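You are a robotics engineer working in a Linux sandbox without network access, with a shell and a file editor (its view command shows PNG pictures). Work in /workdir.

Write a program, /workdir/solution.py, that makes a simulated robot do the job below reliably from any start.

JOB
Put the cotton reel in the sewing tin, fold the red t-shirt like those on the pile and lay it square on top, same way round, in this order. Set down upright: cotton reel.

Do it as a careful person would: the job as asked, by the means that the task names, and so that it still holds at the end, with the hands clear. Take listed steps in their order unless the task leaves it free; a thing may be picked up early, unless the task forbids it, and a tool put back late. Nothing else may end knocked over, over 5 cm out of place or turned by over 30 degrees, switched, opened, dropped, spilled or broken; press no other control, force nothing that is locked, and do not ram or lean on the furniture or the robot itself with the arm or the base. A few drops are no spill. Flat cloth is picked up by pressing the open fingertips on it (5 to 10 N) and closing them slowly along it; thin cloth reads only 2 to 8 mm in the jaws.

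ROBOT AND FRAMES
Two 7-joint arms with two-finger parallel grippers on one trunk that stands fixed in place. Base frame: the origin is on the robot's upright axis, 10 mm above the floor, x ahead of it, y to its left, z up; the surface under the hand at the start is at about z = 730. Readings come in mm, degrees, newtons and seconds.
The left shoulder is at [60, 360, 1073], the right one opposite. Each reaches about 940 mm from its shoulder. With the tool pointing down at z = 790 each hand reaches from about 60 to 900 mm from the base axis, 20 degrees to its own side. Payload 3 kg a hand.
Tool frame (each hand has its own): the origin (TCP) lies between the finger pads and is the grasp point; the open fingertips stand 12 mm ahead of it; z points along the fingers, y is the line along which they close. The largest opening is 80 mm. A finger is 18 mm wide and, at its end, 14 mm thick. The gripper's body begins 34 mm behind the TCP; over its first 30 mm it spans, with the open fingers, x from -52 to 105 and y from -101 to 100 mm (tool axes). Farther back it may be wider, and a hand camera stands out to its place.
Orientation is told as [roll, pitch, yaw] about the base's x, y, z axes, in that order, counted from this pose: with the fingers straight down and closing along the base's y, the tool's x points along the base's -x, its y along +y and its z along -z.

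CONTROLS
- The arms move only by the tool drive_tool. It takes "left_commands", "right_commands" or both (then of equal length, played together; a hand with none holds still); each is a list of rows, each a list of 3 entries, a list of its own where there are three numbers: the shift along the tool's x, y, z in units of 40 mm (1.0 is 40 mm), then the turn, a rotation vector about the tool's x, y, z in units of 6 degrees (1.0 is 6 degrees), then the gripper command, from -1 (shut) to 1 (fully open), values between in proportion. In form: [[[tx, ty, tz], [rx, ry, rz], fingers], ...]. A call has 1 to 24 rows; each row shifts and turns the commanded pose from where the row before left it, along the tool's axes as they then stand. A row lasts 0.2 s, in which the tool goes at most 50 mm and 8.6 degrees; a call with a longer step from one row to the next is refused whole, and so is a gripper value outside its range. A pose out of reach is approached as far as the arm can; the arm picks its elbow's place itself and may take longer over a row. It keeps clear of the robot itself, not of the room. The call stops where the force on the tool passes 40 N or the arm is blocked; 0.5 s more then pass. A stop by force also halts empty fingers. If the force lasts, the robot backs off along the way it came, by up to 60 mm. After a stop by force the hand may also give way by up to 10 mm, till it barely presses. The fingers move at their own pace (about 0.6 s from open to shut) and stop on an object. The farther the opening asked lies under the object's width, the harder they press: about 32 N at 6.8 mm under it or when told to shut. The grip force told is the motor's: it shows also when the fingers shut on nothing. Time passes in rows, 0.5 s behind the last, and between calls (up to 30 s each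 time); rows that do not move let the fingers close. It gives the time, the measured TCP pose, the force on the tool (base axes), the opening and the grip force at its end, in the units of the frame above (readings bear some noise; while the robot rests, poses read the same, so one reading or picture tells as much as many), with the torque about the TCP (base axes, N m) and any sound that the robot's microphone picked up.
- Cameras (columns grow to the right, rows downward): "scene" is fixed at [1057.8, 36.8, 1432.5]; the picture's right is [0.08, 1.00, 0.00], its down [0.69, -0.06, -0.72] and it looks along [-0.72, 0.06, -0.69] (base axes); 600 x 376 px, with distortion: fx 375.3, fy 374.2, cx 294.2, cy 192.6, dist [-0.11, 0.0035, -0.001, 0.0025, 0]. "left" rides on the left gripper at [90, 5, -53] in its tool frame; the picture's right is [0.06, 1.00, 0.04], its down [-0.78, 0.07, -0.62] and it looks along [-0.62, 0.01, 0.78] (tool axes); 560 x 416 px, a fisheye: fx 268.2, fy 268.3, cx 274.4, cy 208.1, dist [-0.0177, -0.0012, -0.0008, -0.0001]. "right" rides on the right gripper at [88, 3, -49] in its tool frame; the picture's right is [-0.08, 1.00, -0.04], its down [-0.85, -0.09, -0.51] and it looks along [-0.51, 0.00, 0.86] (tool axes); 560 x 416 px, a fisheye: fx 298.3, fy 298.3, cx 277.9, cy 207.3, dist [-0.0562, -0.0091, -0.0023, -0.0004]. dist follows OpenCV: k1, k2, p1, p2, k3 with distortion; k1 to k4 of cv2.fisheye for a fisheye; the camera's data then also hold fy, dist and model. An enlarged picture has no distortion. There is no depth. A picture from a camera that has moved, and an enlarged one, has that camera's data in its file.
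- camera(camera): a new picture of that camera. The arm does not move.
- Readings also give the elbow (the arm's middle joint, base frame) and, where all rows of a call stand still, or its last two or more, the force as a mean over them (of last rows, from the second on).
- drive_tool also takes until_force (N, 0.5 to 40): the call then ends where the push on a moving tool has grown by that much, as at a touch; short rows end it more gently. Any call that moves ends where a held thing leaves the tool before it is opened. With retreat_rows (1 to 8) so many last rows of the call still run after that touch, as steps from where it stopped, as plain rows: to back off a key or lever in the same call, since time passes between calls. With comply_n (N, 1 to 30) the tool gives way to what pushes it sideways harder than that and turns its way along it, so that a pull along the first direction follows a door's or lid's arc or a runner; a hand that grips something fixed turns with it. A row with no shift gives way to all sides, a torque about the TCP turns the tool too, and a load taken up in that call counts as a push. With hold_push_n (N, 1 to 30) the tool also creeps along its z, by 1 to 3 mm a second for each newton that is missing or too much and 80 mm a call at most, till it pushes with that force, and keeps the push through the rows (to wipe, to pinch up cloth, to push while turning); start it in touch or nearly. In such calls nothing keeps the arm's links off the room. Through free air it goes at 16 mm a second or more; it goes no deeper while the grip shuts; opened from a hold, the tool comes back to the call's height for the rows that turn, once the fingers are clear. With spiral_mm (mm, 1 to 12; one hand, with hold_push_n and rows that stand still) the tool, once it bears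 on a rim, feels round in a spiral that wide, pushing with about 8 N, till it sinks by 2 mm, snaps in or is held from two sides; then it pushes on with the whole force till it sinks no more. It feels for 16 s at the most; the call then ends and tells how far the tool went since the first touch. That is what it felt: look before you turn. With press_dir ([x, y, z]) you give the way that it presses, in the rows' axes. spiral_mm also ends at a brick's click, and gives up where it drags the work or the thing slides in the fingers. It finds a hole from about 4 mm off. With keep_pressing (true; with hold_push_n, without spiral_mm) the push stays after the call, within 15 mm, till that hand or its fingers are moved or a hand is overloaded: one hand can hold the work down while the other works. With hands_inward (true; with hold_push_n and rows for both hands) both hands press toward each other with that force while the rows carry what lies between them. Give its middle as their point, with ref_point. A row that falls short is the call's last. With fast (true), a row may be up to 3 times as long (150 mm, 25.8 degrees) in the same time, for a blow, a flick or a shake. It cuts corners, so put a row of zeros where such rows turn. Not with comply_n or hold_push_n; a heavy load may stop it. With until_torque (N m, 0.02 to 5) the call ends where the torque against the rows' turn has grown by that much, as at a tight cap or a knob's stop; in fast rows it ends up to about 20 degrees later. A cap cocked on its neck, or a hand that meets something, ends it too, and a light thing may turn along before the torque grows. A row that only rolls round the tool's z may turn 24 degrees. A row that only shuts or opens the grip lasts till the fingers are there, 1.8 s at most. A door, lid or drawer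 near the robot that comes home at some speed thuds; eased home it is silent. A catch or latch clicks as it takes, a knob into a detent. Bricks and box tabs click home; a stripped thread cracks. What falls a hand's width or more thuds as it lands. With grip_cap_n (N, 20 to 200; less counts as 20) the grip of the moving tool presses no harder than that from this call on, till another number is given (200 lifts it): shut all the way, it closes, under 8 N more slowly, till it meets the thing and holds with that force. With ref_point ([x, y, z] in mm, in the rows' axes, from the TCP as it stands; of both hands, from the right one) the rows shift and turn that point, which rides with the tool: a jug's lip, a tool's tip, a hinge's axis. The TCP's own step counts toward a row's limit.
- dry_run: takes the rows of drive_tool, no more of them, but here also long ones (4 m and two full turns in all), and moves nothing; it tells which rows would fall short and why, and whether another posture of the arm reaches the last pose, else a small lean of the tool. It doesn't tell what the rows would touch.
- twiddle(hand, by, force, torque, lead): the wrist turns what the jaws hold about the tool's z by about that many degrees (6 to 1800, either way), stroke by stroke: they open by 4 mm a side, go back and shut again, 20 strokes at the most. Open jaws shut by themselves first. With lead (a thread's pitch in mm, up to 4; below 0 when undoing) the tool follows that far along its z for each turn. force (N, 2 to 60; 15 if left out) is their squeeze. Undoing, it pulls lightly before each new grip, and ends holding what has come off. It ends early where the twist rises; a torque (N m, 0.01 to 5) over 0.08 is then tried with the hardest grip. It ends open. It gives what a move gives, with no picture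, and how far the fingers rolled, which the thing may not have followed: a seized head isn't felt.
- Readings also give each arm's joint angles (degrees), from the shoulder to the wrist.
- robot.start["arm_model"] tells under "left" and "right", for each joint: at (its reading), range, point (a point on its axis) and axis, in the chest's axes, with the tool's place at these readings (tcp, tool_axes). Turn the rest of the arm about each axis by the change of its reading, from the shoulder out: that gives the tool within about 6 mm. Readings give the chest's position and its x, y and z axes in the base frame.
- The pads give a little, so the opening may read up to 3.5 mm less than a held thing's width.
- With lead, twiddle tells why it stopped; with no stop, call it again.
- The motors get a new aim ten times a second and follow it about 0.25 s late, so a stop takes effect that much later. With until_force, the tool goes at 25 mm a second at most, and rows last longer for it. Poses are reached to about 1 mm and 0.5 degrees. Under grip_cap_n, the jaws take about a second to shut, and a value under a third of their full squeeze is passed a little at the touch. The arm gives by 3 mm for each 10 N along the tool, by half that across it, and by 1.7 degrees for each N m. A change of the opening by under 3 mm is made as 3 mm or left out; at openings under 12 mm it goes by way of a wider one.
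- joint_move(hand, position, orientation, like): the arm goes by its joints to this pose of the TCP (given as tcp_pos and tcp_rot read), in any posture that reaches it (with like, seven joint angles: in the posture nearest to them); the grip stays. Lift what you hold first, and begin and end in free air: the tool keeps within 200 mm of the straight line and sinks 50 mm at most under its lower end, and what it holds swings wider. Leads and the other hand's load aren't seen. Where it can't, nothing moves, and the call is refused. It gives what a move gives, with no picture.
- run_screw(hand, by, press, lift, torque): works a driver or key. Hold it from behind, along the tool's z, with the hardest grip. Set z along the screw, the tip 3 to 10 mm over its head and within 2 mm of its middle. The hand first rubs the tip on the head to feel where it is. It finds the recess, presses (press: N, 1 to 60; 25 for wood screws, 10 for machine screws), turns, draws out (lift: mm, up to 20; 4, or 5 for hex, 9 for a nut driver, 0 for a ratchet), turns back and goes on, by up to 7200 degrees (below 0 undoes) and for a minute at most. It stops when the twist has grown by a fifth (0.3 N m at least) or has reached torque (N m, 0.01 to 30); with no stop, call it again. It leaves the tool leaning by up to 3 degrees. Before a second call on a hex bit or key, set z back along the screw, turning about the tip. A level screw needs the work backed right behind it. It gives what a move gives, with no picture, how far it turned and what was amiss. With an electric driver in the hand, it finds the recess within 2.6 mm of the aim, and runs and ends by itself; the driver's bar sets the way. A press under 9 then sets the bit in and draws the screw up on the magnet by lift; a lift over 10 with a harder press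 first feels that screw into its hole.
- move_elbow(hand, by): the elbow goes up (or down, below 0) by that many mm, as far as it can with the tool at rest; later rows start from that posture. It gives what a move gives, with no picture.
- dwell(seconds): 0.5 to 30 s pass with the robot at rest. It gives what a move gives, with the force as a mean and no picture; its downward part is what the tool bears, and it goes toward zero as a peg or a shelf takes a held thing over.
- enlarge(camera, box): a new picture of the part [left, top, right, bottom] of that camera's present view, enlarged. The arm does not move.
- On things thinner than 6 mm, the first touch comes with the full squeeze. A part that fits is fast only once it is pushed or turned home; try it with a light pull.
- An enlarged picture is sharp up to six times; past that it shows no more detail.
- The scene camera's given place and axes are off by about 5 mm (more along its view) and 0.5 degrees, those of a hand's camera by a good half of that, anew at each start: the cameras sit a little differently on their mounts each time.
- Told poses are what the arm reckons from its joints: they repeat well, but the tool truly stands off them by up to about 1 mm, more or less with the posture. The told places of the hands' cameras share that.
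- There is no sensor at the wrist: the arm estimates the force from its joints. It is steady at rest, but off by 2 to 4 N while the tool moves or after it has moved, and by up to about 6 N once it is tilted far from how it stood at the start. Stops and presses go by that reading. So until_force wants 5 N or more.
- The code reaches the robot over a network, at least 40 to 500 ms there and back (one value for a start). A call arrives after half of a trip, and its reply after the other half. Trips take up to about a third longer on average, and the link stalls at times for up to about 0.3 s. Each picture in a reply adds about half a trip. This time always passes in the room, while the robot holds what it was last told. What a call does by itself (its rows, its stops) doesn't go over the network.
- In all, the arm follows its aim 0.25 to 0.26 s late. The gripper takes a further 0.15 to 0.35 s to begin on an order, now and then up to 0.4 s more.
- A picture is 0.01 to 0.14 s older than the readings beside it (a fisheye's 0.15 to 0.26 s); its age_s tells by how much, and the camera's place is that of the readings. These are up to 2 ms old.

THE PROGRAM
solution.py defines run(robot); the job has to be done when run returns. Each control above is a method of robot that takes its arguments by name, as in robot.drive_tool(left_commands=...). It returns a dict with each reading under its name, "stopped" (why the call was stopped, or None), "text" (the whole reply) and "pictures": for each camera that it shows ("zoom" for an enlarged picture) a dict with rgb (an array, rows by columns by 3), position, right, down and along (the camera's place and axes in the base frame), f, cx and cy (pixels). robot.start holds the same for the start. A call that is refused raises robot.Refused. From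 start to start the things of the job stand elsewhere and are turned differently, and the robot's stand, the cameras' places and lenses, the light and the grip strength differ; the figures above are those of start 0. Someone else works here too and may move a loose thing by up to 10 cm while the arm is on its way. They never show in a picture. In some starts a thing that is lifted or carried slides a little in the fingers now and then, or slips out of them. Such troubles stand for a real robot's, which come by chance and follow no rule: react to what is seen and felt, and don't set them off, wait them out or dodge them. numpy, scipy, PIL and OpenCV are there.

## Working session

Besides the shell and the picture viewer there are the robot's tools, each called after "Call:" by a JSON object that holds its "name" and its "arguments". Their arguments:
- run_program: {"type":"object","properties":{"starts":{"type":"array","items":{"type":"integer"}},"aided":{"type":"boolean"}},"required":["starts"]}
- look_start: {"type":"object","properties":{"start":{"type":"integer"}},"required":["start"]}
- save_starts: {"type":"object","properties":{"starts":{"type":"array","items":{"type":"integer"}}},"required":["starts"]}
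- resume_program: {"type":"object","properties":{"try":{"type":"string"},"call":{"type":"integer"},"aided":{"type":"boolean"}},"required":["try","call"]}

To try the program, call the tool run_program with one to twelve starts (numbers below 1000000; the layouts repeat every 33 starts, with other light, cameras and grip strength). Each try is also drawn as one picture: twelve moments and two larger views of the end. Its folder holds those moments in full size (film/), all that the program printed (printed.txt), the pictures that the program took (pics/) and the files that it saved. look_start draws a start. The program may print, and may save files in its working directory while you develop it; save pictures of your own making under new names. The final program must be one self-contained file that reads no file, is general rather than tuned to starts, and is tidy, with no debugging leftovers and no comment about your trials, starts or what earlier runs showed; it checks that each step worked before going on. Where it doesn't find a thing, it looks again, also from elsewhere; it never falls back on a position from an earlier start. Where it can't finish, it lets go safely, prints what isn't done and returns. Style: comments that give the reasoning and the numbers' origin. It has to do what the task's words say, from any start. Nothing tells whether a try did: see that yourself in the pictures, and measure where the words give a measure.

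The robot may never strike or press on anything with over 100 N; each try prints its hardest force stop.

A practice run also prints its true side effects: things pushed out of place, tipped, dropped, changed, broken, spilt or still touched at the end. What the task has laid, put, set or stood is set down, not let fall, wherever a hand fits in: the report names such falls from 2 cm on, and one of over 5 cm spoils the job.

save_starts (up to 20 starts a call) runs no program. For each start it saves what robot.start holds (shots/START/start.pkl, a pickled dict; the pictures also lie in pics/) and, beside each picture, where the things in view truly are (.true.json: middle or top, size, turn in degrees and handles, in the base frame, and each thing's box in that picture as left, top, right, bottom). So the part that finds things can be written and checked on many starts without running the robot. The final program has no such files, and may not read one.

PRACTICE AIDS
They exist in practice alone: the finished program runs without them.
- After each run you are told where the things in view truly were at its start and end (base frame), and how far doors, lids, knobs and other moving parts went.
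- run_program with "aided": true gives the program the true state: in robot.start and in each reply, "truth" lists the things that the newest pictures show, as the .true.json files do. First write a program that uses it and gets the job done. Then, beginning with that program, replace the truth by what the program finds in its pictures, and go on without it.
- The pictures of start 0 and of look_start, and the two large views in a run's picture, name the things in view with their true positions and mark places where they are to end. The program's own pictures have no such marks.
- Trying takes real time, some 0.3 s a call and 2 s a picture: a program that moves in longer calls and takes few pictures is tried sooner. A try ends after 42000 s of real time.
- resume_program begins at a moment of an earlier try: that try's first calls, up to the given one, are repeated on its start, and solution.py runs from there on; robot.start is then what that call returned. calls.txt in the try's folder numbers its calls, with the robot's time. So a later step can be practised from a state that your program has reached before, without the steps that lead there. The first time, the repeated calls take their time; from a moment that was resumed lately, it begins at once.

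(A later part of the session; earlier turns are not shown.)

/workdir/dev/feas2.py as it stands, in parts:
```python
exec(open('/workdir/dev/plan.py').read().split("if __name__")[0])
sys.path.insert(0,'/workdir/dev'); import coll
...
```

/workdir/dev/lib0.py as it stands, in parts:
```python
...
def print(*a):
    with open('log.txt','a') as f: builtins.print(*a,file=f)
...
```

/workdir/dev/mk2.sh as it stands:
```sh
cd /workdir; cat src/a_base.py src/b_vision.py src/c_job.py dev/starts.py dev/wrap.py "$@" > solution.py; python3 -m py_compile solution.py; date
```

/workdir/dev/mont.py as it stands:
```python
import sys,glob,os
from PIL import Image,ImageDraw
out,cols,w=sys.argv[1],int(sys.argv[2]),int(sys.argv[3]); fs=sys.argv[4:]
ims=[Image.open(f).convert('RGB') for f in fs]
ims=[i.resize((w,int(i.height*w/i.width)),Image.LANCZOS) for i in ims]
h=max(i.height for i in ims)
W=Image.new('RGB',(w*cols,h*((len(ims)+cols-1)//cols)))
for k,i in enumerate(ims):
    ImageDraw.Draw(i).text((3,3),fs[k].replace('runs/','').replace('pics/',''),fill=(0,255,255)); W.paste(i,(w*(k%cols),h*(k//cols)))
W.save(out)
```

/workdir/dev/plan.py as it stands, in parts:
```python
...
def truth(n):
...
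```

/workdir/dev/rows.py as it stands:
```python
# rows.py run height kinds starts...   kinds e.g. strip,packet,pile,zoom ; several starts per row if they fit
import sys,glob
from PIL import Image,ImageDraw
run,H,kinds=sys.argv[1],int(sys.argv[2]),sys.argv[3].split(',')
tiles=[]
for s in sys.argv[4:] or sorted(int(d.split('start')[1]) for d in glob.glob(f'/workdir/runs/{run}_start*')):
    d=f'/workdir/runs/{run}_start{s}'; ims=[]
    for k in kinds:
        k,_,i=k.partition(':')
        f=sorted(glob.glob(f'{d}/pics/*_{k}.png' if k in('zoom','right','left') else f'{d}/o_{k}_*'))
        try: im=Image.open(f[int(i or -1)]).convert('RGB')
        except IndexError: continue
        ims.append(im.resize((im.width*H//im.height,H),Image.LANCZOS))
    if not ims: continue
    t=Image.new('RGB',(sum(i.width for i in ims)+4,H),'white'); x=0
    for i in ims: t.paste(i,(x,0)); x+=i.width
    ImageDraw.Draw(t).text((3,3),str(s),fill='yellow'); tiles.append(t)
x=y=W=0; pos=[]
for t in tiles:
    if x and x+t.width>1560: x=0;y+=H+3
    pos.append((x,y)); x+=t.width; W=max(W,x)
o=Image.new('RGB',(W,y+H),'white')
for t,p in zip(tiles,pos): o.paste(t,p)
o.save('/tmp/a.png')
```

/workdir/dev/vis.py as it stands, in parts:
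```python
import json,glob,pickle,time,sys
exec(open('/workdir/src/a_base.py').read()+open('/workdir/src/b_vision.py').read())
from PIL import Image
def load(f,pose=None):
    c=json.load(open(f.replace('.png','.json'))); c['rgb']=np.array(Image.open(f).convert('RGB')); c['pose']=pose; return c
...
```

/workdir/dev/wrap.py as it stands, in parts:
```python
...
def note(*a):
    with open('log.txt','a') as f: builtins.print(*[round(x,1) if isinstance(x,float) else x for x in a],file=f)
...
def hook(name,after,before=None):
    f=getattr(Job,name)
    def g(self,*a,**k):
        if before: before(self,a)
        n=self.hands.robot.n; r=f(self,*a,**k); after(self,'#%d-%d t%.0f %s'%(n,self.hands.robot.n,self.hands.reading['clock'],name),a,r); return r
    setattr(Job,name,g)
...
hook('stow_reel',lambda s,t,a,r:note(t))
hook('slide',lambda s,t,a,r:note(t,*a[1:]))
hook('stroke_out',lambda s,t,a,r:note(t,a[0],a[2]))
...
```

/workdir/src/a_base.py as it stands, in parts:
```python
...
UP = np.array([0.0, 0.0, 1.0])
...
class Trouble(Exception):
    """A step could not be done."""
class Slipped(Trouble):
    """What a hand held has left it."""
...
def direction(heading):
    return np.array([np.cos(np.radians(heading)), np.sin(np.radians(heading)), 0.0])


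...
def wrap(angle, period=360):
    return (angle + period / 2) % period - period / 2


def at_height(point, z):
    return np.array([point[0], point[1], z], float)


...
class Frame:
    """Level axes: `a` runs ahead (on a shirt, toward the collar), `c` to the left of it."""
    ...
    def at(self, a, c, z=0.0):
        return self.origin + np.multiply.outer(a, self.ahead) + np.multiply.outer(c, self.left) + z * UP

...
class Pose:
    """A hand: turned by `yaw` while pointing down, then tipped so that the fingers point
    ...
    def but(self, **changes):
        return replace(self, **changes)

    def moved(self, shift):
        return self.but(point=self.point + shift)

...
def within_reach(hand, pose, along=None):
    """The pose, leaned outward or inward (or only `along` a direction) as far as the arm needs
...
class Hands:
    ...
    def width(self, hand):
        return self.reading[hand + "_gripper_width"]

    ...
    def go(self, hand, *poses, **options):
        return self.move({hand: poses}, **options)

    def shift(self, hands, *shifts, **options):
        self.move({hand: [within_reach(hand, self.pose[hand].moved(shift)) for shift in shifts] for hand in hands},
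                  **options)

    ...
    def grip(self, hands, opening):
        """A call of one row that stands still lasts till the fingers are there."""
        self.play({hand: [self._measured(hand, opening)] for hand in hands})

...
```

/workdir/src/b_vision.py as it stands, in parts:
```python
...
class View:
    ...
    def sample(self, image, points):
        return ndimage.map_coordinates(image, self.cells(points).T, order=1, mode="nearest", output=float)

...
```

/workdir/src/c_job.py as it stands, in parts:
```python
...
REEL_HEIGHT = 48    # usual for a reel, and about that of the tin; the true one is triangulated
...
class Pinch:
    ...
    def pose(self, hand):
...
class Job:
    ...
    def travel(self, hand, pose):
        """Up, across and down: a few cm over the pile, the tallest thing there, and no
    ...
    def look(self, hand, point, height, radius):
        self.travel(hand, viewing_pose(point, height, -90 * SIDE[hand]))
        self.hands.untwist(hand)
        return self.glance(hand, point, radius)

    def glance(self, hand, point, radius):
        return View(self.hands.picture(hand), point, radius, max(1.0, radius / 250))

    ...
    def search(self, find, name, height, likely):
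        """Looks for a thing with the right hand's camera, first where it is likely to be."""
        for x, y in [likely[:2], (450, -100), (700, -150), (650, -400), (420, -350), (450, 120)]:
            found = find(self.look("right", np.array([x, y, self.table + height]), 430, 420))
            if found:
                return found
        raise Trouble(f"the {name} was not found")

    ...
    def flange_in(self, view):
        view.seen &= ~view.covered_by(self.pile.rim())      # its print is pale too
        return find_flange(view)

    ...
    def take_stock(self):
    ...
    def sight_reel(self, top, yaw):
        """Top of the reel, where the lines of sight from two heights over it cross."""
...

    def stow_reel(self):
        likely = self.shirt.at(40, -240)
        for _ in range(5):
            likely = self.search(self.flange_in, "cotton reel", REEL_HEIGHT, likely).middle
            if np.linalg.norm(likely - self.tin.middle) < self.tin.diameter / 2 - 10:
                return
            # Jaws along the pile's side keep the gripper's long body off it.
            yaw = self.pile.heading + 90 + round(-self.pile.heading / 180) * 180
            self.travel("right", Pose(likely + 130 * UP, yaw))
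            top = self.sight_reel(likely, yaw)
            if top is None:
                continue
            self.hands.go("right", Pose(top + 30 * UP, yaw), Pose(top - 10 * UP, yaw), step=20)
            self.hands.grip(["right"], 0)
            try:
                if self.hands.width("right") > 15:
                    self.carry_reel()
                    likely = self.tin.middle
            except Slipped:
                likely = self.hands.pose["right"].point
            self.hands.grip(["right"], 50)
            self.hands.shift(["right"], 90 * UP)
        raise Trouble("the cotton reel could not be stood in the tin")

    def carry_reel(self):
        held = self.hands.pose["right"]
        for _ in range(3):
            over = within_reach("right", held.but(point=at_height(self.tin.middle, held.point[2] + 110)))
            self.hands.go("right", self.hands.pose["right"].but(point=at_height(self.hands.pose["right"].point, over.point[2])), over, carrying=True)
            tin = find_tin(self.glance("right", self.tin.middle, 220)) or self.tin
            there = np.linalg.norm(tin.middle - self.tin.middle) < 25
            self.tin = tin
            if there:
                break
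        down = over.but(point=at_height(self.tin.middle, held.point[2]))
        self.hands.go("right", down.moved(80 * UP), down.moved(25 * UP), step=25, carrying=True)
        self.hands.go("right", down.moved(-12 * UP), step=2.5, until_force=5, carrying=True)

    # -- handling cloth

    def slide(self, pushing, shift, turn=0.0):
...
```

View /tmp/a.png

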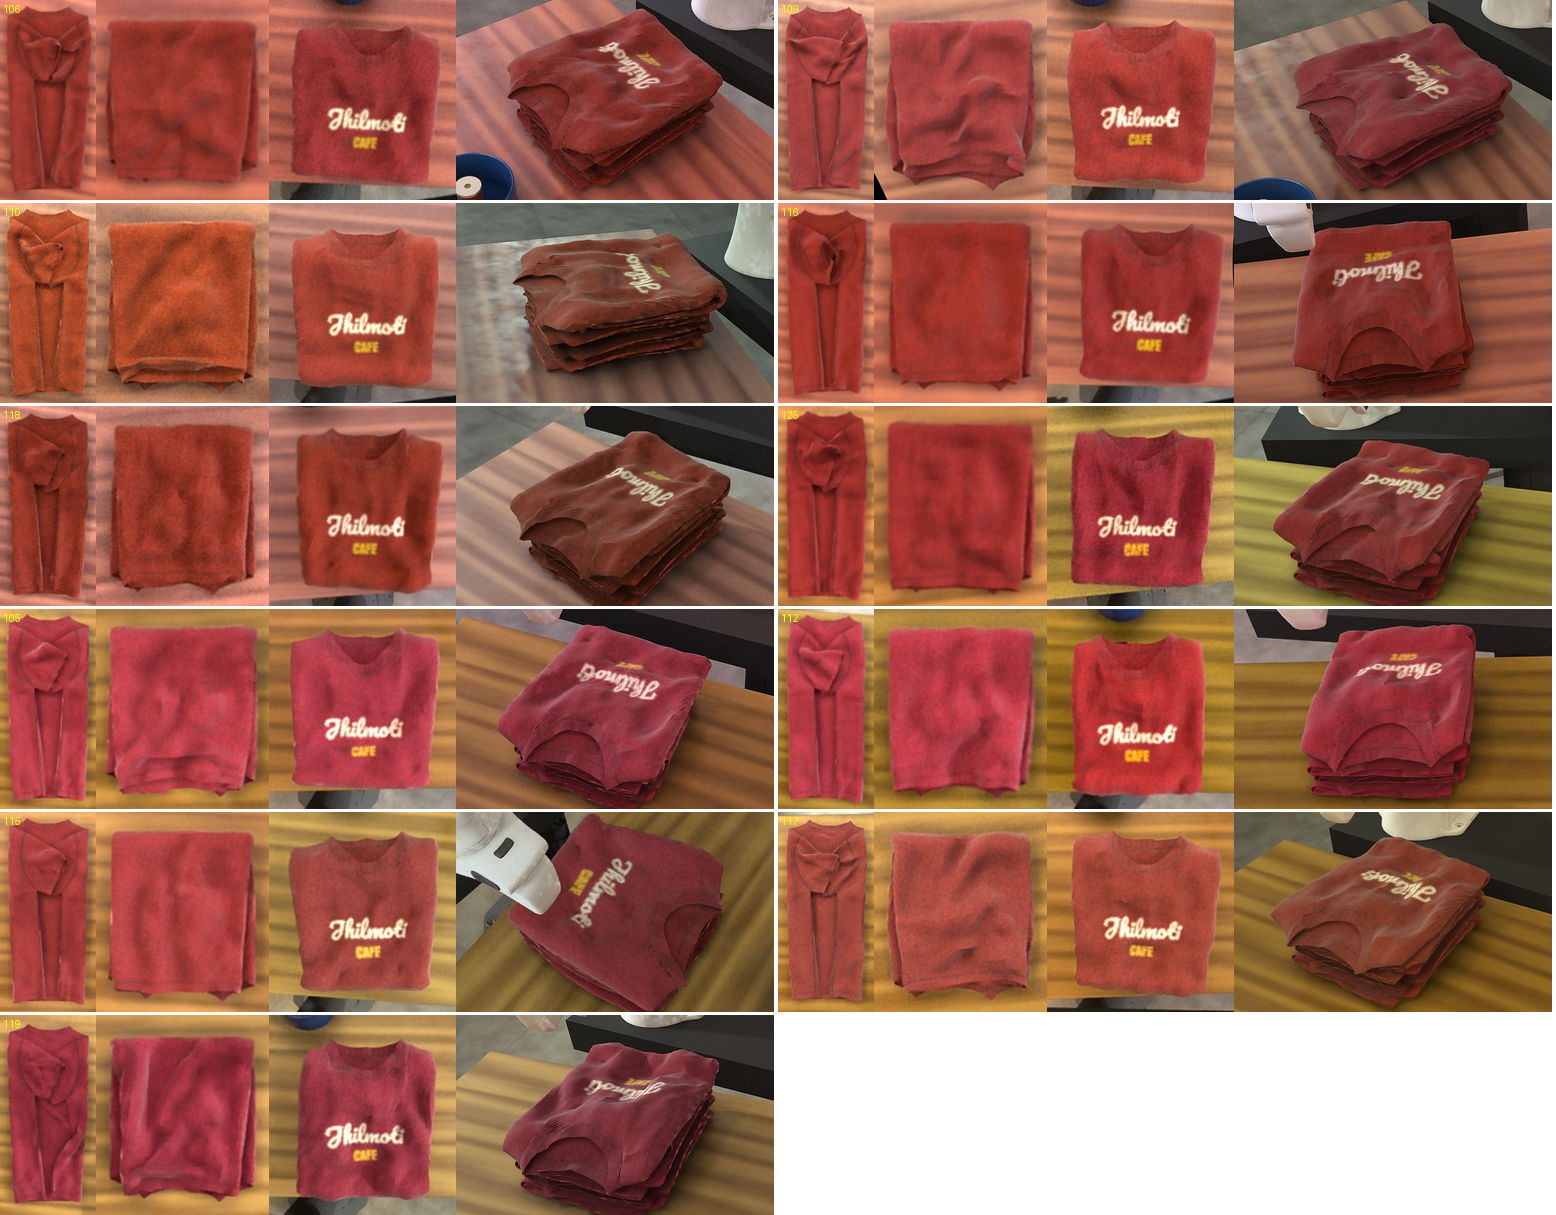

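```bash
cd /workdir && cat > dev/tab.py <<'EOF'
import sys,re,glob,numpy as np
def parse(l):
    own,neck,cor=[np.array(eval(x),float) for x in re.search(r'own (.*) neck (.*) cor (.*) top',l).groups()]
    q={(a>0,c>0):np.array([a,c]) for a,c in cor}; return own,neck,q,float(l.split()[-1])
rows=[]
print('start pileH | pack LxW neckc creaseSkew top | END neck a c, crease a c skew w, shoulder c w, top | seen a c dh LxW')
for r in sys.argv[1:]:
  for f in sorted(glob.glob(f'/workdir/runs/{r}_start*/log.txt')):
    L=open(f).read().split('\n'); E=[l for l in L if ' END own' in l]
    if not E: continue
    try:
        o,n,q,t=parse([l for l in L if 'PACK' in l][-1]); O,N,Q,T=parse(E[-1]); tp=[l for l in L if 'top_of_pile' in l]
        cr=(Q[0,1]+Q[0,0])/2
        v=[n[1]-(q[1,1][1]+q[1,0][1])/2,q[1,1][0]-q[1,0][0],t,N[0],N[1],cr[0],cr[1],Q[0,1][0]-Q[0,0][0],Q[0,1][1]-Q[0,0][1],(Q[1,1][1]+Q[1,0][1])/2,Q[1,1][1]-Q[1,0][1],T]
    except KeyError: print(f,'odd'); continue
    rows.append(v)
    print('%4s %3.0f |'%(f.split('start')[1][:-8],float(re.search(r' h(\S+)',tp[0]).group(1))),[l for l in L if 'see_packet' in l and '#' in l][-1].split()[-1],'%3.0f %3.0f %2.0f | %3.0f %3.0f, %4.0f %2.0f %3.0f %3.0f, %3.0f %3.0f, %2.0f |'%tuple(v),re.sub(r'\s+',' ',tp[-1].split(' h')[1].split(' ',1)[1]).replace('.]',']').replace('. ',' ').replace('rel ',''),' '.join(x.split('=')[1] for x in L[0].split()[1:]))
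print('mean',np.mean(rows,0).round(1)); print('sd',np.std(rows,0).round(1))
EOF
python3 dev/tab.py 031 032; python3 dev/rows.py 032 270 shirt1:0,shirt1:-1,shirt0,strip:0 109 116 119 112; cp /tmp/a.png /tmp/b.png; ls runs/032_start102/pics/*.png | tail -9 | tr '\n' ' '; grep -h top_of_pile runs/032*/log.txt | awk '$2 ~ /t[0-9][0-9]$/ {print $(NF-5),$(NF-4),$(NF-3),$(NF-2),$(NF-1),$NF}' | paste - - - -
```

```text
start pileH | pack LxW neckc creaseSkew top | END neck a c, crease a c skew w, shoulder c w, top | seen a c dh LxW
  70  10 | 234x218  -6  -3 28 | 103  -8, -124  6   2 197,   6 233, 34 | 240x220 [-18 0] 17 -2.0 -22 34
  87 -14 | 241x216  17  -3 33 | 118  -9, -114 -0  11 189, -15 216, 32 | 240x216 [ 1 -2] 25 -5.5 0 42
  88  -6 | 236x210   4   3 32 | 119  -7, -110  3   3 198,  -0 235, 29 | 239x222 [ 2 -4] 16 -1.3 -22 42
  90   5 | 238x213   2  -3 30 | 127  -5, -102  0   5 200,  -4 224, 30 | 241x222 [12 -3] 20 -2.4 0 42
 105  -1 | 242x219   1  -3 32 | 114  -1, -118  2   1 199,  -0 227, 31 | 241x227 [-4 -1] 22 -1.2 -22 42
 106 -10 | 234x221  -4  -2 35 | 113 -15, -112  5  17 206, -12 223, 31 | 238x226 [-7 -1] 20 -3.3 -10 42
 109 -12 | 234x214   9   1 36 | 119   2, -116  0   0 198,  -3 218, 32 | 245x225 [-6 -1] 19 -0.8 -10 42
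 110  -8 | 238x217   4  -3 36 | 111  -2, -121  0  -4 202,   2 219, 32 | 240x226 [-10 -4] 28 -0.1 -10 42
 112   6 | 240x212   4   3 32 | 105   7, -124  7   8 194,   3 196, 39 | 247x209 [-14 4] 32 0.5 -22 42
 115   8 | 239x214  -3   7 32 | 115  -2, -113  2   4 191,   6 225, 36 | 239x223 [-4 -4] 20 1.9 -10 42
 116 -11 | 238x210  -4   2 32 | 111 -18, -118  2  10 191, -14 217, 33 | 240x218 [ -5 -14] 24 -2.2 -10 42
 117  -0 | 233x210  10   1 30 | 118  -9, -116 -2  13 203, -14 231, 30 | 244x227 [-5 -5] 20 -4.2 -22 42
 118 -14 | 238x210  11  -3 32 | 114  -4, -122 -3   4 186,  -6 225, 34 | 244x222 [-9 -7] 26 -2.3 -22 42
 119   5 | 231x214   0  -8 46 | 111  -3, -120 -2   4 195,  -8 198, 38 | 242x213 [-11 -5] 21 -1.8 -22 42
 125 -18 | 245x216   7   2 29 | 110   3, -117  6   4 197,  -7 206, 34 | 239x220 [-7 -0] 19 -2.5 -22 42
mean [   3.5   -0.6   33.   113.9   -4.7 -116.5    1.6    5.5  196.4   -4.4
  219.5   33. ]
sd [ 6.3  3.6  4.1  5.8  6.4  5.4  3.   5.3  5.3  6.9 11.3  2.8]
runs/032_start102/pics/055_right.png runs/032_start102/pics/059_right.png runs/032_start102/pics/063_right.png runs/032_start102/pics/073_right.png runs/032_start102/pics/076_right.png runs/032_start102/pics/081_right.png runs/032_start102/pics/086_right.png runs/032_start102/pics/091_right.png runs/032_start102/pics/096_right.png 228x204 rel [-1. -2.] -7 -1.4	rel [ 0. -2.] -7 -0.7	228x205 rel [-1. -1.] -7 -1.4	229x205 rel [-2. -2.] -8 -1.2
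230x206 rel [-1. -4.] -2 -1.2	230x206 rel [-0. -0.] 1 -1.7	228x205 rel [-1. -6.] -7 -1.5	rel [ 0. -7.] -4 -1.2
228x205 rel [-2. -1.] -7 -1.5	229x206 rel [-0. -4.] -5 -0.9	228x204 rel [-2. -4.] -7 -1.4	230x206 rel [-1. 0.] -10 -0.9
```

View /tmp/b.png

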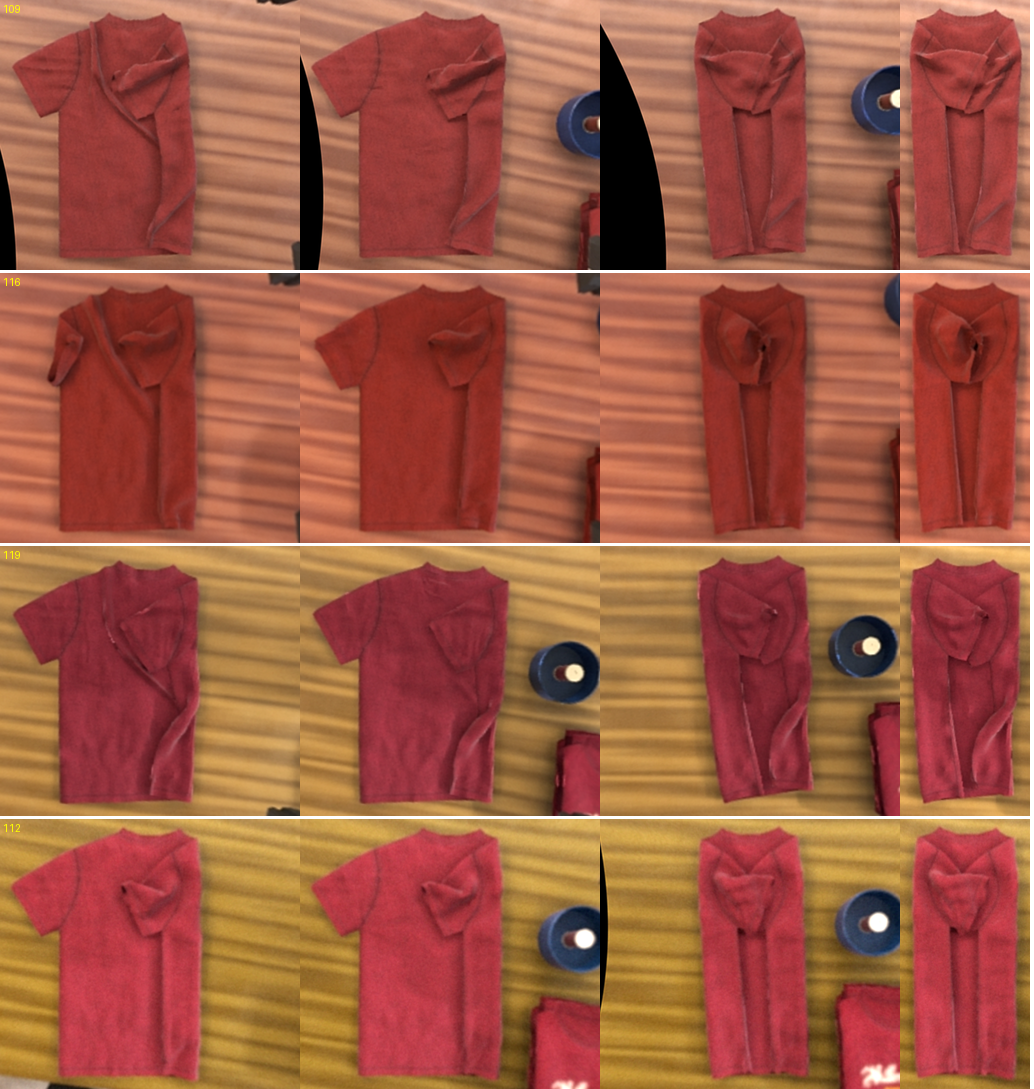

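```bash
cd /workdir && d=runs/032_start102/pics; ls $d/*right.png | tr '\n' ' ' | sed 's#runs/032_start102/pics/##g'; python3 dev/mont.py /tmp/a.png 4 380 $(ls $d/*right.png | tail -13 | head -8); python3 - <<'EOF'
import json,glob
for n in (0,1,2,3,4,5):
    for f in glob.glob(f'/workdir/shots/{n}/pics/*scene*.true.json'):
        d=json.load(open(f)); d=d if isinstance(d,list) else d.get('things',d)
        print([t for t in d if 'reel' in t['name']][0] if n==0 else [t['size'] for t in d if 'reel' in t['name']])
EOF
```

```text
000_right.png 036_right.png 041_right.png 046_right.png 051_right.png 055_right.png 059_right.png 063_right.png 073_right.png 076_right.png 081_right.png 086_right.png 091_right.png 096_right.png {'name': 'cotton reel', 'centre': [302.0, 78.0, 756.0], 'size': [30.0, 30.0, 51.0], 'yaw': 178.0, 'tilt': 0, 'foot_top_z': [730.0, 782.0], 'box': [282, 169, 293, 192]}
[[33.0, 33.0, 49.0]]
[[34.0, 34.0, 45.0]]
[[33.0, 33.0, 44.0]]
[[30.0, 30.0, 48.0]]
[[32.0, 32.0, 45.0]]
```

View /tmp/a.png

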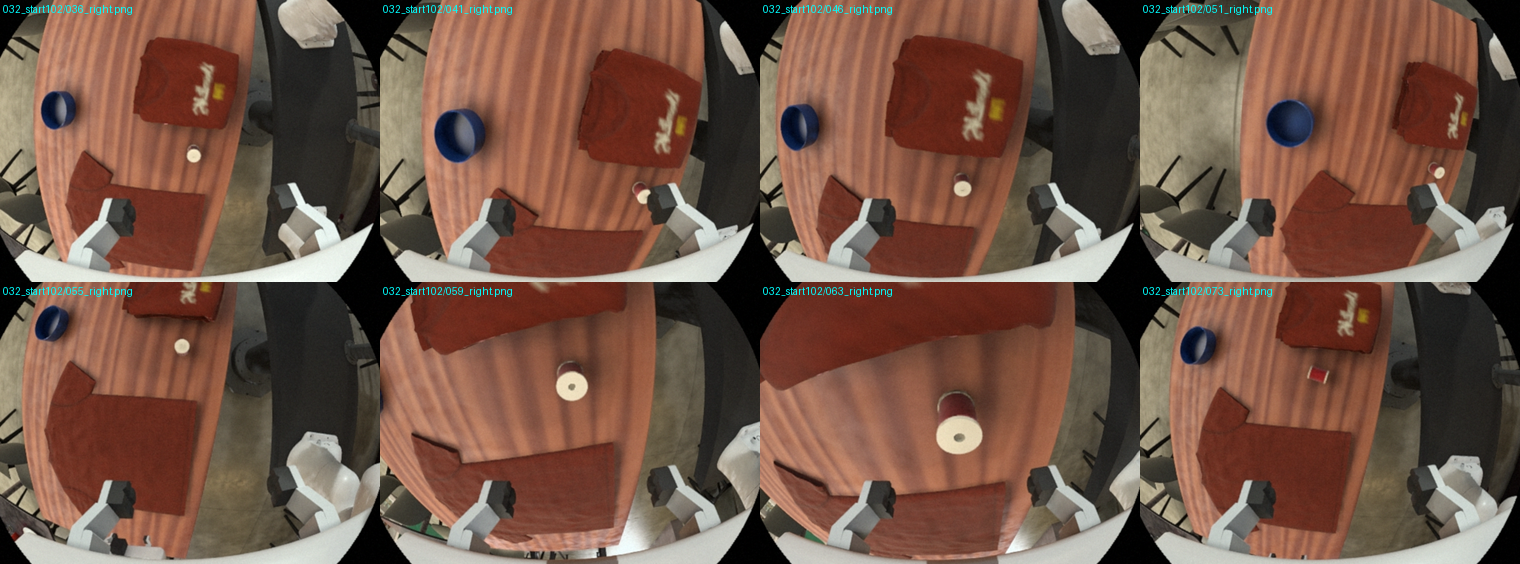

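```bash
cd /workdir && cat > /tmp/e.py <<'EOF'
import sys; sys.path.insert(0,'/workdir/dev'); from ed import *
open('/workdir/src/b_vision.py','a').write('''
def find_lying_reel(view):
    """A reel on its side: red thread between two thin, pale bars. Returns a frame along its axis."""
    spots = view.points[::2, ::2][((view.redness > 0.5) & ndimage.minimum_filter(view.seen, 40))[::2, ::2]]
    if not len(spots):
        return None

    def bar(heading, a):
        offsets = Frame(np.zeros(3), heading).at(a, np.linspace(-12, 12, 4))
        return np.mean([view.sample(view.blue, spots + offset) for offset in offsets], axis=0)

    def best(heading, half):
        merits = np.minimum(*(bar(way, half) - np.maximum(bar(way, half + 16), bar(way, half - 12))
                              for way in (heading, heading + 180)))
        return merits.max(), Frame(spots[merits.argmax()], heading)

    merit, frame = max((best(heading, half) for heading in range(0, 180, 6) for half in (19, 21, 23, 25)),
                       key=lambda found: found[0])
    return frame if merit > 0.2 else None

''')
fn('c_job.py','stow_reel','''
    def stow_reel(self):
        likely, touched = self.shirt.at(40, -240), False
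        for _ in range(7):
            if touched:
                self.right_reel(likely)
            likely = self.search(self.flange_in, "cotton reel", REEL_HEIGHT, likely).middle
            if np.linalg.norm(likely - self.tin.middle) < self.tin.diameter / 2 - 10:
                return
            yaw = self.pile.heading + 90    # jaws along the pile's side keep the gripper's long body off it
            self.travel("right", Pose(likely + 130 * UP, yaw))
            top = self.sight_reel(likely, yaw)
            if top is None:
                continue
            try:
                self.take_reel(Pose(top - 10 * UP, yaw))
                self.carry_reel()
                likely, touched = self.tin.middle, False
            except Slipped:
                likely, touched = self.hands.pose["right"].point, True
            self.leave_reel()
        raise Trouble("the cotton reel could not be stood in the tin")

    def take_reel(self, pose):
        self.travel("right", pose.moved(45 * UP))
        self.hands.go("right", pose, step=15)
        self.hands.grip(["right"], 0)
        if self.hands.width("right") < REEL_RADIUS:
            raise Slipped("the fingers missed the reel")
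        return self.hands.pose["right"]

    def lower_reel(self, pose):
        self.hands.go("right", pose.moved(20 * UP), step=20, carrying=True)
        self.hands.go("right", pose.moved(-12 * UP), step=2, until_force=5, carrying=True)

    def leave_reel(self):
        self.hands.grip(["right"], max(self.hands.width("right"), 2 * REEL_RADIUS) + 20)
        self.hands.shift(["right"], 90 * UP, step=25)

    def see_lying_reel(self, likely):
        """Two looks, the second from straight above; None where no reel lies."""
        for _ in range(2):
            view = self.look("right", at_height(likely, self.table + 1.5 * REEL_RADIUS), 260, 180)
            reel = None if self.flange_in(view) else find_lying_reel(view)
            if not reel:
                return None
            likely = reel.origin
        return Frame(at_height(likely, self.table), reel.heading)

    def right_reel(self, likely):
        """Stands the reel up again if it has fallen over."""
        reel, heading = self.see_lying_reel(likely), self.pile.heading
        if not reel:
            return
        # Held high, by its flanges' faces, it can be taken even next to the pile. It is laid
        # parallel to the pile's side and more than half the gripper's body away from it.
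        held = self.take_reel(Pose(reel.at(0, 0, 2 * REEL_RADIUS), 90 + wrap(reel.heading, 180)))
        spot = at_height(self.pile.at(0, self.pile.width / 2 + 125), held.point[2])
        self.hands.go("right", held.moved(20 * UP), step=10, carrying=True)
        self.lower_reel(Pose(spot, heading + 90, 0))
        self.leave_reel()
        reel = self.see_lying_reel(spot)
        if not reel:
            return
        # A quarter turn of the hand rights it. The camera's side can dip by only 24 degrees so near the table.
        reel = Frame(reel.origin, heading + wrap(reel.heading - heading, 180))
        held = self.take_reel(Pose(reel.at(-12, 0, REEL_RADIUS + 5), reel.heading, 60, 24 * reel.ahead))
        upright = Pose(at_height(spot, self.table + REEL_HEIGHT - 12), heading, 0, -64 * direction(heading))
        self.hands.go("right", held.moved(30 * UP), upright.moved(25 * UP), step=10, carrying=True)
        self.lower_reel(upright)
        self.leave_reel()
''')
fn('c_job.py','carry_reel','''
    def carry_reel(self):
        """Just over the pile and the tin's rim, with a last look in case the tin has been moved."""
        held = self.hands.pose["right"]
        self.hands.go("right", held.moved(85 * UP), step=15, carrying=True)
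        for _ in range(3):
            down = within_reach("right", held.but(point=at_height(self.tin.middle, held.point[2])))
            self.hands.go("right", down.moved(85 * UP), step=30, carrying=True)
            before, self.tin = self.tin, find_tin(self.glance("right", self.tin.middle, 220)) or self.tin
            if np.linalg.norm(self.tin.middle - before.middle) < 25:
                break
        down = down.but(point=at_height(self.tin.middle, held.point[2]))
        self.hands.go("right", down.moved(70 * UP), step=25, carrying=True)
        self.lower_reel(down)
''')
sub('/workdir/dev/wrap.py',"hook('slide',","""hook('see_lying_reel',lambda s,t,a,r:note(t,r and r.origin,r and r.heading,[s.hands.robot.truth['cotton reel'][k] for k in('centre','yaw','tilt')] if s.hands.robot.truth else ''))
hook('take_reel',lambda s,t,a,r:note(t,s.hands.width('right')))
hook('lower_reel',lambda s,t,a,r:note(t,s.hands.pose['right'].point[2]-a[0].point[2],np.array(s.hands.reading['right_ft_force']),np.array(s.hands.reading['right_joint angles'])))
_ft=find_tin
def find_tin(v):
    r=_ft(v); note('find_tin',r and (r.middle,round(r.diameter),round(float(r.roundness),2))); return r
hook('slide',""")
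EOF
python3 /tmp/e.py; cat > dev/m_reel.py <<'EOF'
def whole(robot):
    j=Job(robot); j.take_stock(); rnd=random.Random(j.table); H=j.hands
    p=j.search(j.flange_in,'reel',REEL_HEIGHT,j.shirt.at(40,-240)).middle; h=j.pile.heading
    t=robot.truth['cotton reel']; top=at_height(t['centre'],t['foot_top_z'][1])
    held=j.take_reel(Pose(top-10*UP,h+90)); spot=at_height(j.pile.at(0,j.pile.width/2+125),held.point[2])
    H.go('right',held.moved(20*UP)); j.lower_reel(Pose(spot,h+90,0)); j.leave_reel()
    held=j.take_reel(Pose(spot,h,70,-64*direction(h))); H.go('right',held.moved(20*UP))
    j.lower_reel(Pose(at_height(spot,j.table+20),h,0,24*direction(h))); j.leave_reel()
    held=j.take_reel(Pose(at_height(spot+13*direction(h),j.table+32),h+90)); H.go('right',held.moved(20*UP))
    q=at_height(j.pile.at(rnd.uniform(-40,80),j.pile.width/2+rnd.uniform(30,230)),held.point[2]); j.lower_reel(Pose(q,rnd.uniform(0,180),0)); j.leave_reel()
    note('-----'); j.right_reel(q+40*direction(rnd.uniform(0,360))); j.stow_reel()
EOF
bash dev/mk2.sh dev/m_reel.py; sed -n 1,30p dev/vis.py
```

```text
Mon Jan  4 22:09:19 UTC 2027
import json,glob,pickle,time,sys
exec(open('/workdir/src/a_base.py').read()+open('/workdir/src/b_vision.py').read())
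from PIL import Image
def load(f,pose=None):
    c=json.load(open(f.replace('.png','.json'))); c['rgb']=np.array(Image.open(f).convert('RGB')); c['pose']=pose; return c
def dataset():
    for i in range(200):
        try: s=pickle.load(open(f'/workdir/shots/{i}/start.pkl','rb'))
        except OSError: continue
        T={}
        for c in ('scene','left','right'):
            for t in json.load(open(f'/workdir/shots/{i}/pics/000_{c}.true.json'))['things']:
                if 'top' not in t: T[t['name']]=t
        for h in SIDE: yield f'{i}{h[0]}',dict(s['pictures'][h],pose=Pose(np.array(s[h+'_tcp_pos']),0)),T
    for d in sorted(glob.glob('/workdir/runs/017_start*')):
        T=pickle.load(open(d+'/truth.pkl','rb')); fs=sorted(glob.glob(d+'/pics/*right.png')); n=d.split('start')[1]
        r=T['cotton reel']; top=at_height(r['centre'],r['foot_top_z'][1])
        yield n+'SL',load(d+'/pics/002_left.png',Pose(np.array([600,250,1220.]),0,80,-22*direction(0))),T
        yield n+'SR',load(fs[1],Pose(np.array([560,-200,1170.]),0,80,-22*direction(0))),T
        yield n+'C',load(fs[3],Pose(top+50*UP,0)),T
        t=at_height(T['sewing tin']['centre'],top[2]+5)
        yield n+'T',load(fs[6],Pose(t+100*UP,0,50)),dict(T,**{'cotton reel':dict(r,centre=t,foot_top_z=[r['foot_top_z'][0],t[2]])})
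```

Call:
{"name": "run_program", "arguments": {"starts": [87,110,125,119,118], "aided": true}}

```text
start 87: the program ran to its end; ended at 70 s after 36 calls; force stops 0; side effects: cotton reel is still touched; picture: runs/033_start87/film.png
truly, at the start (base frame, mm): cotton reel middle [325.0, 13.0, 763.0], turned -8.0 degrees; sewing tin top [736.0, -234.0, 743.0], turned -1.0 degrees; red t-shirt middle [611.0, 220.0, 742.0], its own corners (two of the hem, then the upper outer ends) [[513.0, 156.0, 756.0], [358.0, 412.0, 742.0], [750.0, 484.0, 741.0], [719.0, -63.0, 741.0]], the middle of its top edge [830.0, 205.0, 740.0], 98% lying open; folded red t-shirt middle [397.0, -204.0, 791.0], turned -103.0 degrees; sewing tin middle [736.0, -234.0, 764.0], turned -1.0 degrees; folded red t-shirt middle [394.0, -207.0, 770.0], turned -102.0 degrees; folded red t-shirt middle [398.0, -215.0, 749.0], turned -104.0 degrees
truly, at the end (base frame, mm): cotton reel middle [325.0, 13.0, 763.0], turned -9.0 degrees; sewing tin top [736.0, -234.0, 743.0], turned -1.0 degrees; red t-shirt middle [611.0, 220.0, 742.0], its own corners (two of the hem, then the upper outer ends) [[513.0, 156.0, 756.0], [358.0, 412.0, 742.0], [750.0, 484.0, 741.0], [719.0, -63.0, 741.0]], the middle of its top edge [830.0, 205.0, 740.0], 98% lying open; folded red t-shirt middle [394.0, -207.0, 770.0], turned -102.0 degrees; folded red t-shirt middle [397.0, -204.0, 791.0], turned -103.0 degrees; folded red t-shirt middle [398.0, -215.0, 749.0], turned -104.0 degrees

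start 110: the program ran to its end; ended at 72 s after 36 calls; force stops 0; side effects: cotton reel is still touched; picture: runs/033_start110/film.png
truly, at the start (base frame, mm): cotton reel middle [490.0, -30.0, 770.0], turned 4.0 degrees; sewing tin top [733.0, -248.0, 750.0], turned -58.0 degrees; red t-shirt middle [641.0, 174.0, 749.0], its own corners (two of the hem, then the upper outer ends) [[362.0, 22.0, 748.0], [405.0, 383.0, 748.0], [801.0, 428.0, 748.0], [696.0, -1.0, 779.0]], the middle of its top edge [862.0, 143.0, 748.0], 100% lying open; folded red t-shirt middle [401.0, -245.0, 798.0], turned -97.0 degrees; sewing tin middle [733.0, -248.0, 770.0], turned -58.0 degrees; folded red t-shirt middle [402.0, -241.0, 777.0], turned -96.0 degrees; folded red t-shirt middle [408.0, -249.0, 756.0], turned -98.0 degrees
truly, at the end (base frame, mm): cotton reel middle [490.0, -30.0, 770.0], turned 4.0 degrees; sewing tin top [733.0, -248.0, 750.0], turned -58.0 degrees; red t-shirt middle [641.0, 174.0, 749.0], its own corners (two of the hem, then the upper outer ends) [[362.0, 22.0, 748.0], [405.0, 383.0, 748.0], [801.0, 428.0, 748.0], [696.0, -1.0, 779.0]], the middle of its top edge [862.0, 143.0, 748.0], 100% lying open; folded red t-shirt middle [401.0, -245.0, 798.0], turned -97.0 degrees; folded red t-shirt middle [402.0, -241.0, 777.0], turned -96.0 degrees; folded red t-shirt middle [408.0, -249.0, 756.0], turned -98.0 degrees; sewing tin middle [733.0, -248.0, 770.0], turned -58.0 degrees

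start 125: the program ran to its end; ended at 74 s after 36 calls; force stops 0; side effects: cotton reel is still touched; picture: runs/033_start125/film.png
truly, at the start (base frame, mm): cotton reel middle [418.0, -45.0, 767.0], turned 1.0 degrees; sewing tin top [737.0, -197.0, 746.0], turned -55.0 degrees; red t-shirt middle [710.0, 240.0, 744.0], its own corners (two of the hem, then the upper outer ends) [[420.0, 111.0, 743.0], [489.0, 469.0, 744.0], [887.0, 485.0, 744.0], [782.0, -53.0, 744.0]], the middle of its top edge [929.0, 198.0, 743.0], 100% lying open; folded red t-shirt middle [446.0, -209.0, 793.0], turned -107.0 degrees; folded red t-shirt middle [443.0, -211.0, 772.0], turned -106.0 degrees; folded red t-shirt middle [447.0, -220.0, 752.0], turned -108.0 degrees; sewing tin middle [737.0, -197.0, 768.0], turned -55.0 degrees
truly, at the end (base frame, mm): cotton reel middle [418.0, -45.0, 767.0], turned 2.0 degrees; sewing tin top [737.0, -197.0, 746.0], turned -55.0 degrees; red t-shirt middle [710.0, 240.0, 744.0], its own corners (two of the hem, then the upper outer ends) [[420.0, 111.0, 743.0], [489.0, 469.0, 744.0], [887.0, 485.0, 744.0], [782.0, -53.0, 744.0]], the middle of its top edge [929.0, 198.0, 743.0], 100% lying open; folded red t-shirt middle [443.0, -211.0, 772.0], turned -106.0 degrees; folded red t-shirt middle [446.0, -209.0, 793.0], turned -107.0 degrees; folded red t-shirt middle [447.0, -220.0, 752.0], turned -108.0 degrees; sewing tin middle [737.0, -197.0, 768.0], turned -55.0 degrees

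start 119: the program ran to its end; ended at 82 s after 39 calls; force stops 0; side effects: cotton reel is still touched; picture: runs/033_start119/film.png
truly, at the start (base frame, mm): cotton reel middle [426.0, -7.0, 770.0], turned 21.0 degrees; sewing tin top [631.0, -43.0, 749.0], turned 6.0 degrees; red t-shirt middle [525.0, 283.0, 747.0], its own corners (two of the hem, then the upper outer ends) [[301.0, 58.0, 747.0], [237.0, 417.0, 748.0], [602.0, 576.0, 748.0], [698.0, 35.0, 748.0]], the middle of its top edge [745.0, 322.0, 746.0], 100% lying open; folded red t-shirt middle [417.0, -181.0, 797.0], turned -84.0 degrees; folded red t-shirt middle [417.0, -180.0, 776.0], turned -83.0 degrees; folded red t-shirt middle [421.0, -187.0, 755.0], turned -85.0 degrees; sewing tin middle [631.0, -43.0, 769.0], turned 6.0 degrees
truly, at the end (base frame, mm): cotton reel middle [427.0, -7.0, 770.0], turned 22.0 degrees; sewing tin top [631.0, -43.0, 749.0], turned 6.0 degrees; red t-shirt middle [525.0, 283.0, 747.0], its own corners (two of the hem, then the upper outer ends) [[301.0, 58.0, 747.0], [237.0, 417.0, 748.0], [602.0, 576.0, 748.0], [698.0, 35.0, 748.0]], the middle of its top edge [745.0, 322.0, 746.0], 100% lying open; folded red t-shirt middle [417.0, -181.0, 797.0], turned -84.0 degrees; folded red t-shirt middle [417.0, -180.0, 776.0], turned -83.0 degrees; folded red t-shirt middle [421.0, -187.0, 755.0], turned -85.0 degrees; sewing tin middle [631.0, -43.0, 769.0], turned 6.0 degrees

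start 118: the program ran to its end; ended at 65 s after 36 calls; force stops 0; side effects: cotton reel is still touched; picture: runs/033_start118/film.png
truly, at the start (base frame, mm): cotton reel middle [502.0, -13.0, 755.0], turned -24.0 degrees; sewing tin top [744.0, -137.0, 735.0], turned -14.0 degrees; red t-shirt middle [711.0, 290.0, 733.0], its own corners (two of the hem, then the upper outer ends) [[445.0, 116.0, 732.0], [457.0, 481.0, 733.0], [846.0, 561.0, 733.0], [829.0, 12.0, 733.0]], the middle of its top edge [934.0, 283.0, 732.0], 100% lying open; folded red t-shirt middle [464.0, -189.0, 782.0], turned -103.0 degrees; folded red t-shirt middle [461.0, -190.0, 761.0], turned -101.0 degrees; folded red t-shirt middle [466.0, -199.0, 741.0], turned -104.0 degrees; sewing tin middle [744.0, -137.0, 756.0], turned -14.0 degrees
truly, at the end (base frame, mm): cotton reel middle [503.0, -13.0, 755.0], turned -24.0 degrees; sewing tin top [744.0, -137.0, 735.0], turned -14.0 degrees; red t-shirt middle [711.0, 290.0, 733.0], its own corners (two of the hem, then the upper outer ends) [[445.0, 116.0, 732.0], [457.0, 481.0, 733.0], [846.0, 561.0, 733.0], [829.0, 12.0, 733.0]], the middle of its top edge [934.0, 283.0, 732.0], 100% lying open; folded red t-shirt middle [461.0, -190.0, 761.0], turned -101.0 degrees; folded red t-shirt middle [464.0, -189.0, 782.0], turned -103.0 degrees; folded red t-shirt middle [466.0, -199.0, 741.0], turned -104.0 degrees; sewing tin middle [744.0, -137.0, 756.0], turned -14.0 degrees
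```

```bash
cd /workdir && for d in runs/033*; do echo "== $d"; grep -E "TROUBLE|STOP|SHORT|FAIL" $d/log.txt | cut -c1-200; sed -n '/-----/,$p' $d/log.txt | tr -s ' ' | sed 's/\.\([] ]\)/\1/g; s/#[0-9-]* t[0-9]* //' | cut -c1-120; done
```

```text
== runs/033_start110
FAIL NameError("name 'REEL_RADIUS' is not defined") ['take_reel:800']
== runs/033_start118
FAIL NameError("name 'REEL_RADIUS' is not defined") ['take_reel:800']
== runs/033_start119
FAIL NameError("name 'REEL_RADIUS' is not defined") ['take_reel:800']
== runs/033_start125
FAIL NameError("name 'REEL_RADIUS' is not defined") ['take_reel:800']
== runs/033_start87
FAIL NameError("name 'REEL_RADIUS' is not defined") ['take_reel:800']
```

```bash
cd /workdir && sed -i 's/^PILE_HEIGHT = 60 .*/REEL_RADIUS = 16    # of its flanges\n&/' src/c_job.py && cat > dev/lint.py <<'EOF'
import symtable,builtins,sys,re
s=open(sys.argv[1]).read(); t=symtable.symtable(s,'x','exec'); top={x.get_name() for x in t.get_symbols() if x.is_assigned() or x.is_imported() or x.is_namespace()}
def w(t):
    for x in t.get_symbols():
        if x.is_global() and x.get_name() not in top and not hasattr(builtins,x.get_name()): print('UNDEFINED',x.get_name(),t.get_name())
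    for c in t.get_children(): w(c)
w(t)
for m in set(re.findall(r'self(?:\.hands)?\.(\w+)\(',s)):
    if 'def %s('%m not in s: print('NO METHOD',m)
for m in re.findall(r'def (\w+)\(',s)+[n for n in top]:
    if len(re.findall(r'\b%s\b'%m,s))<2 and m not in('run','__getattr__'): print('UNUSED',m)
EOF
sed -i 's/python3 -m py_compile solution.py/python3 dev\/lint.py solution.py/' dev/mk2.sh; bash dev/mk2.sh dev/m_reel.py
```

```text
UNUSED STARTS
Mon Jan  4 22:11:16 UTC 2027
```

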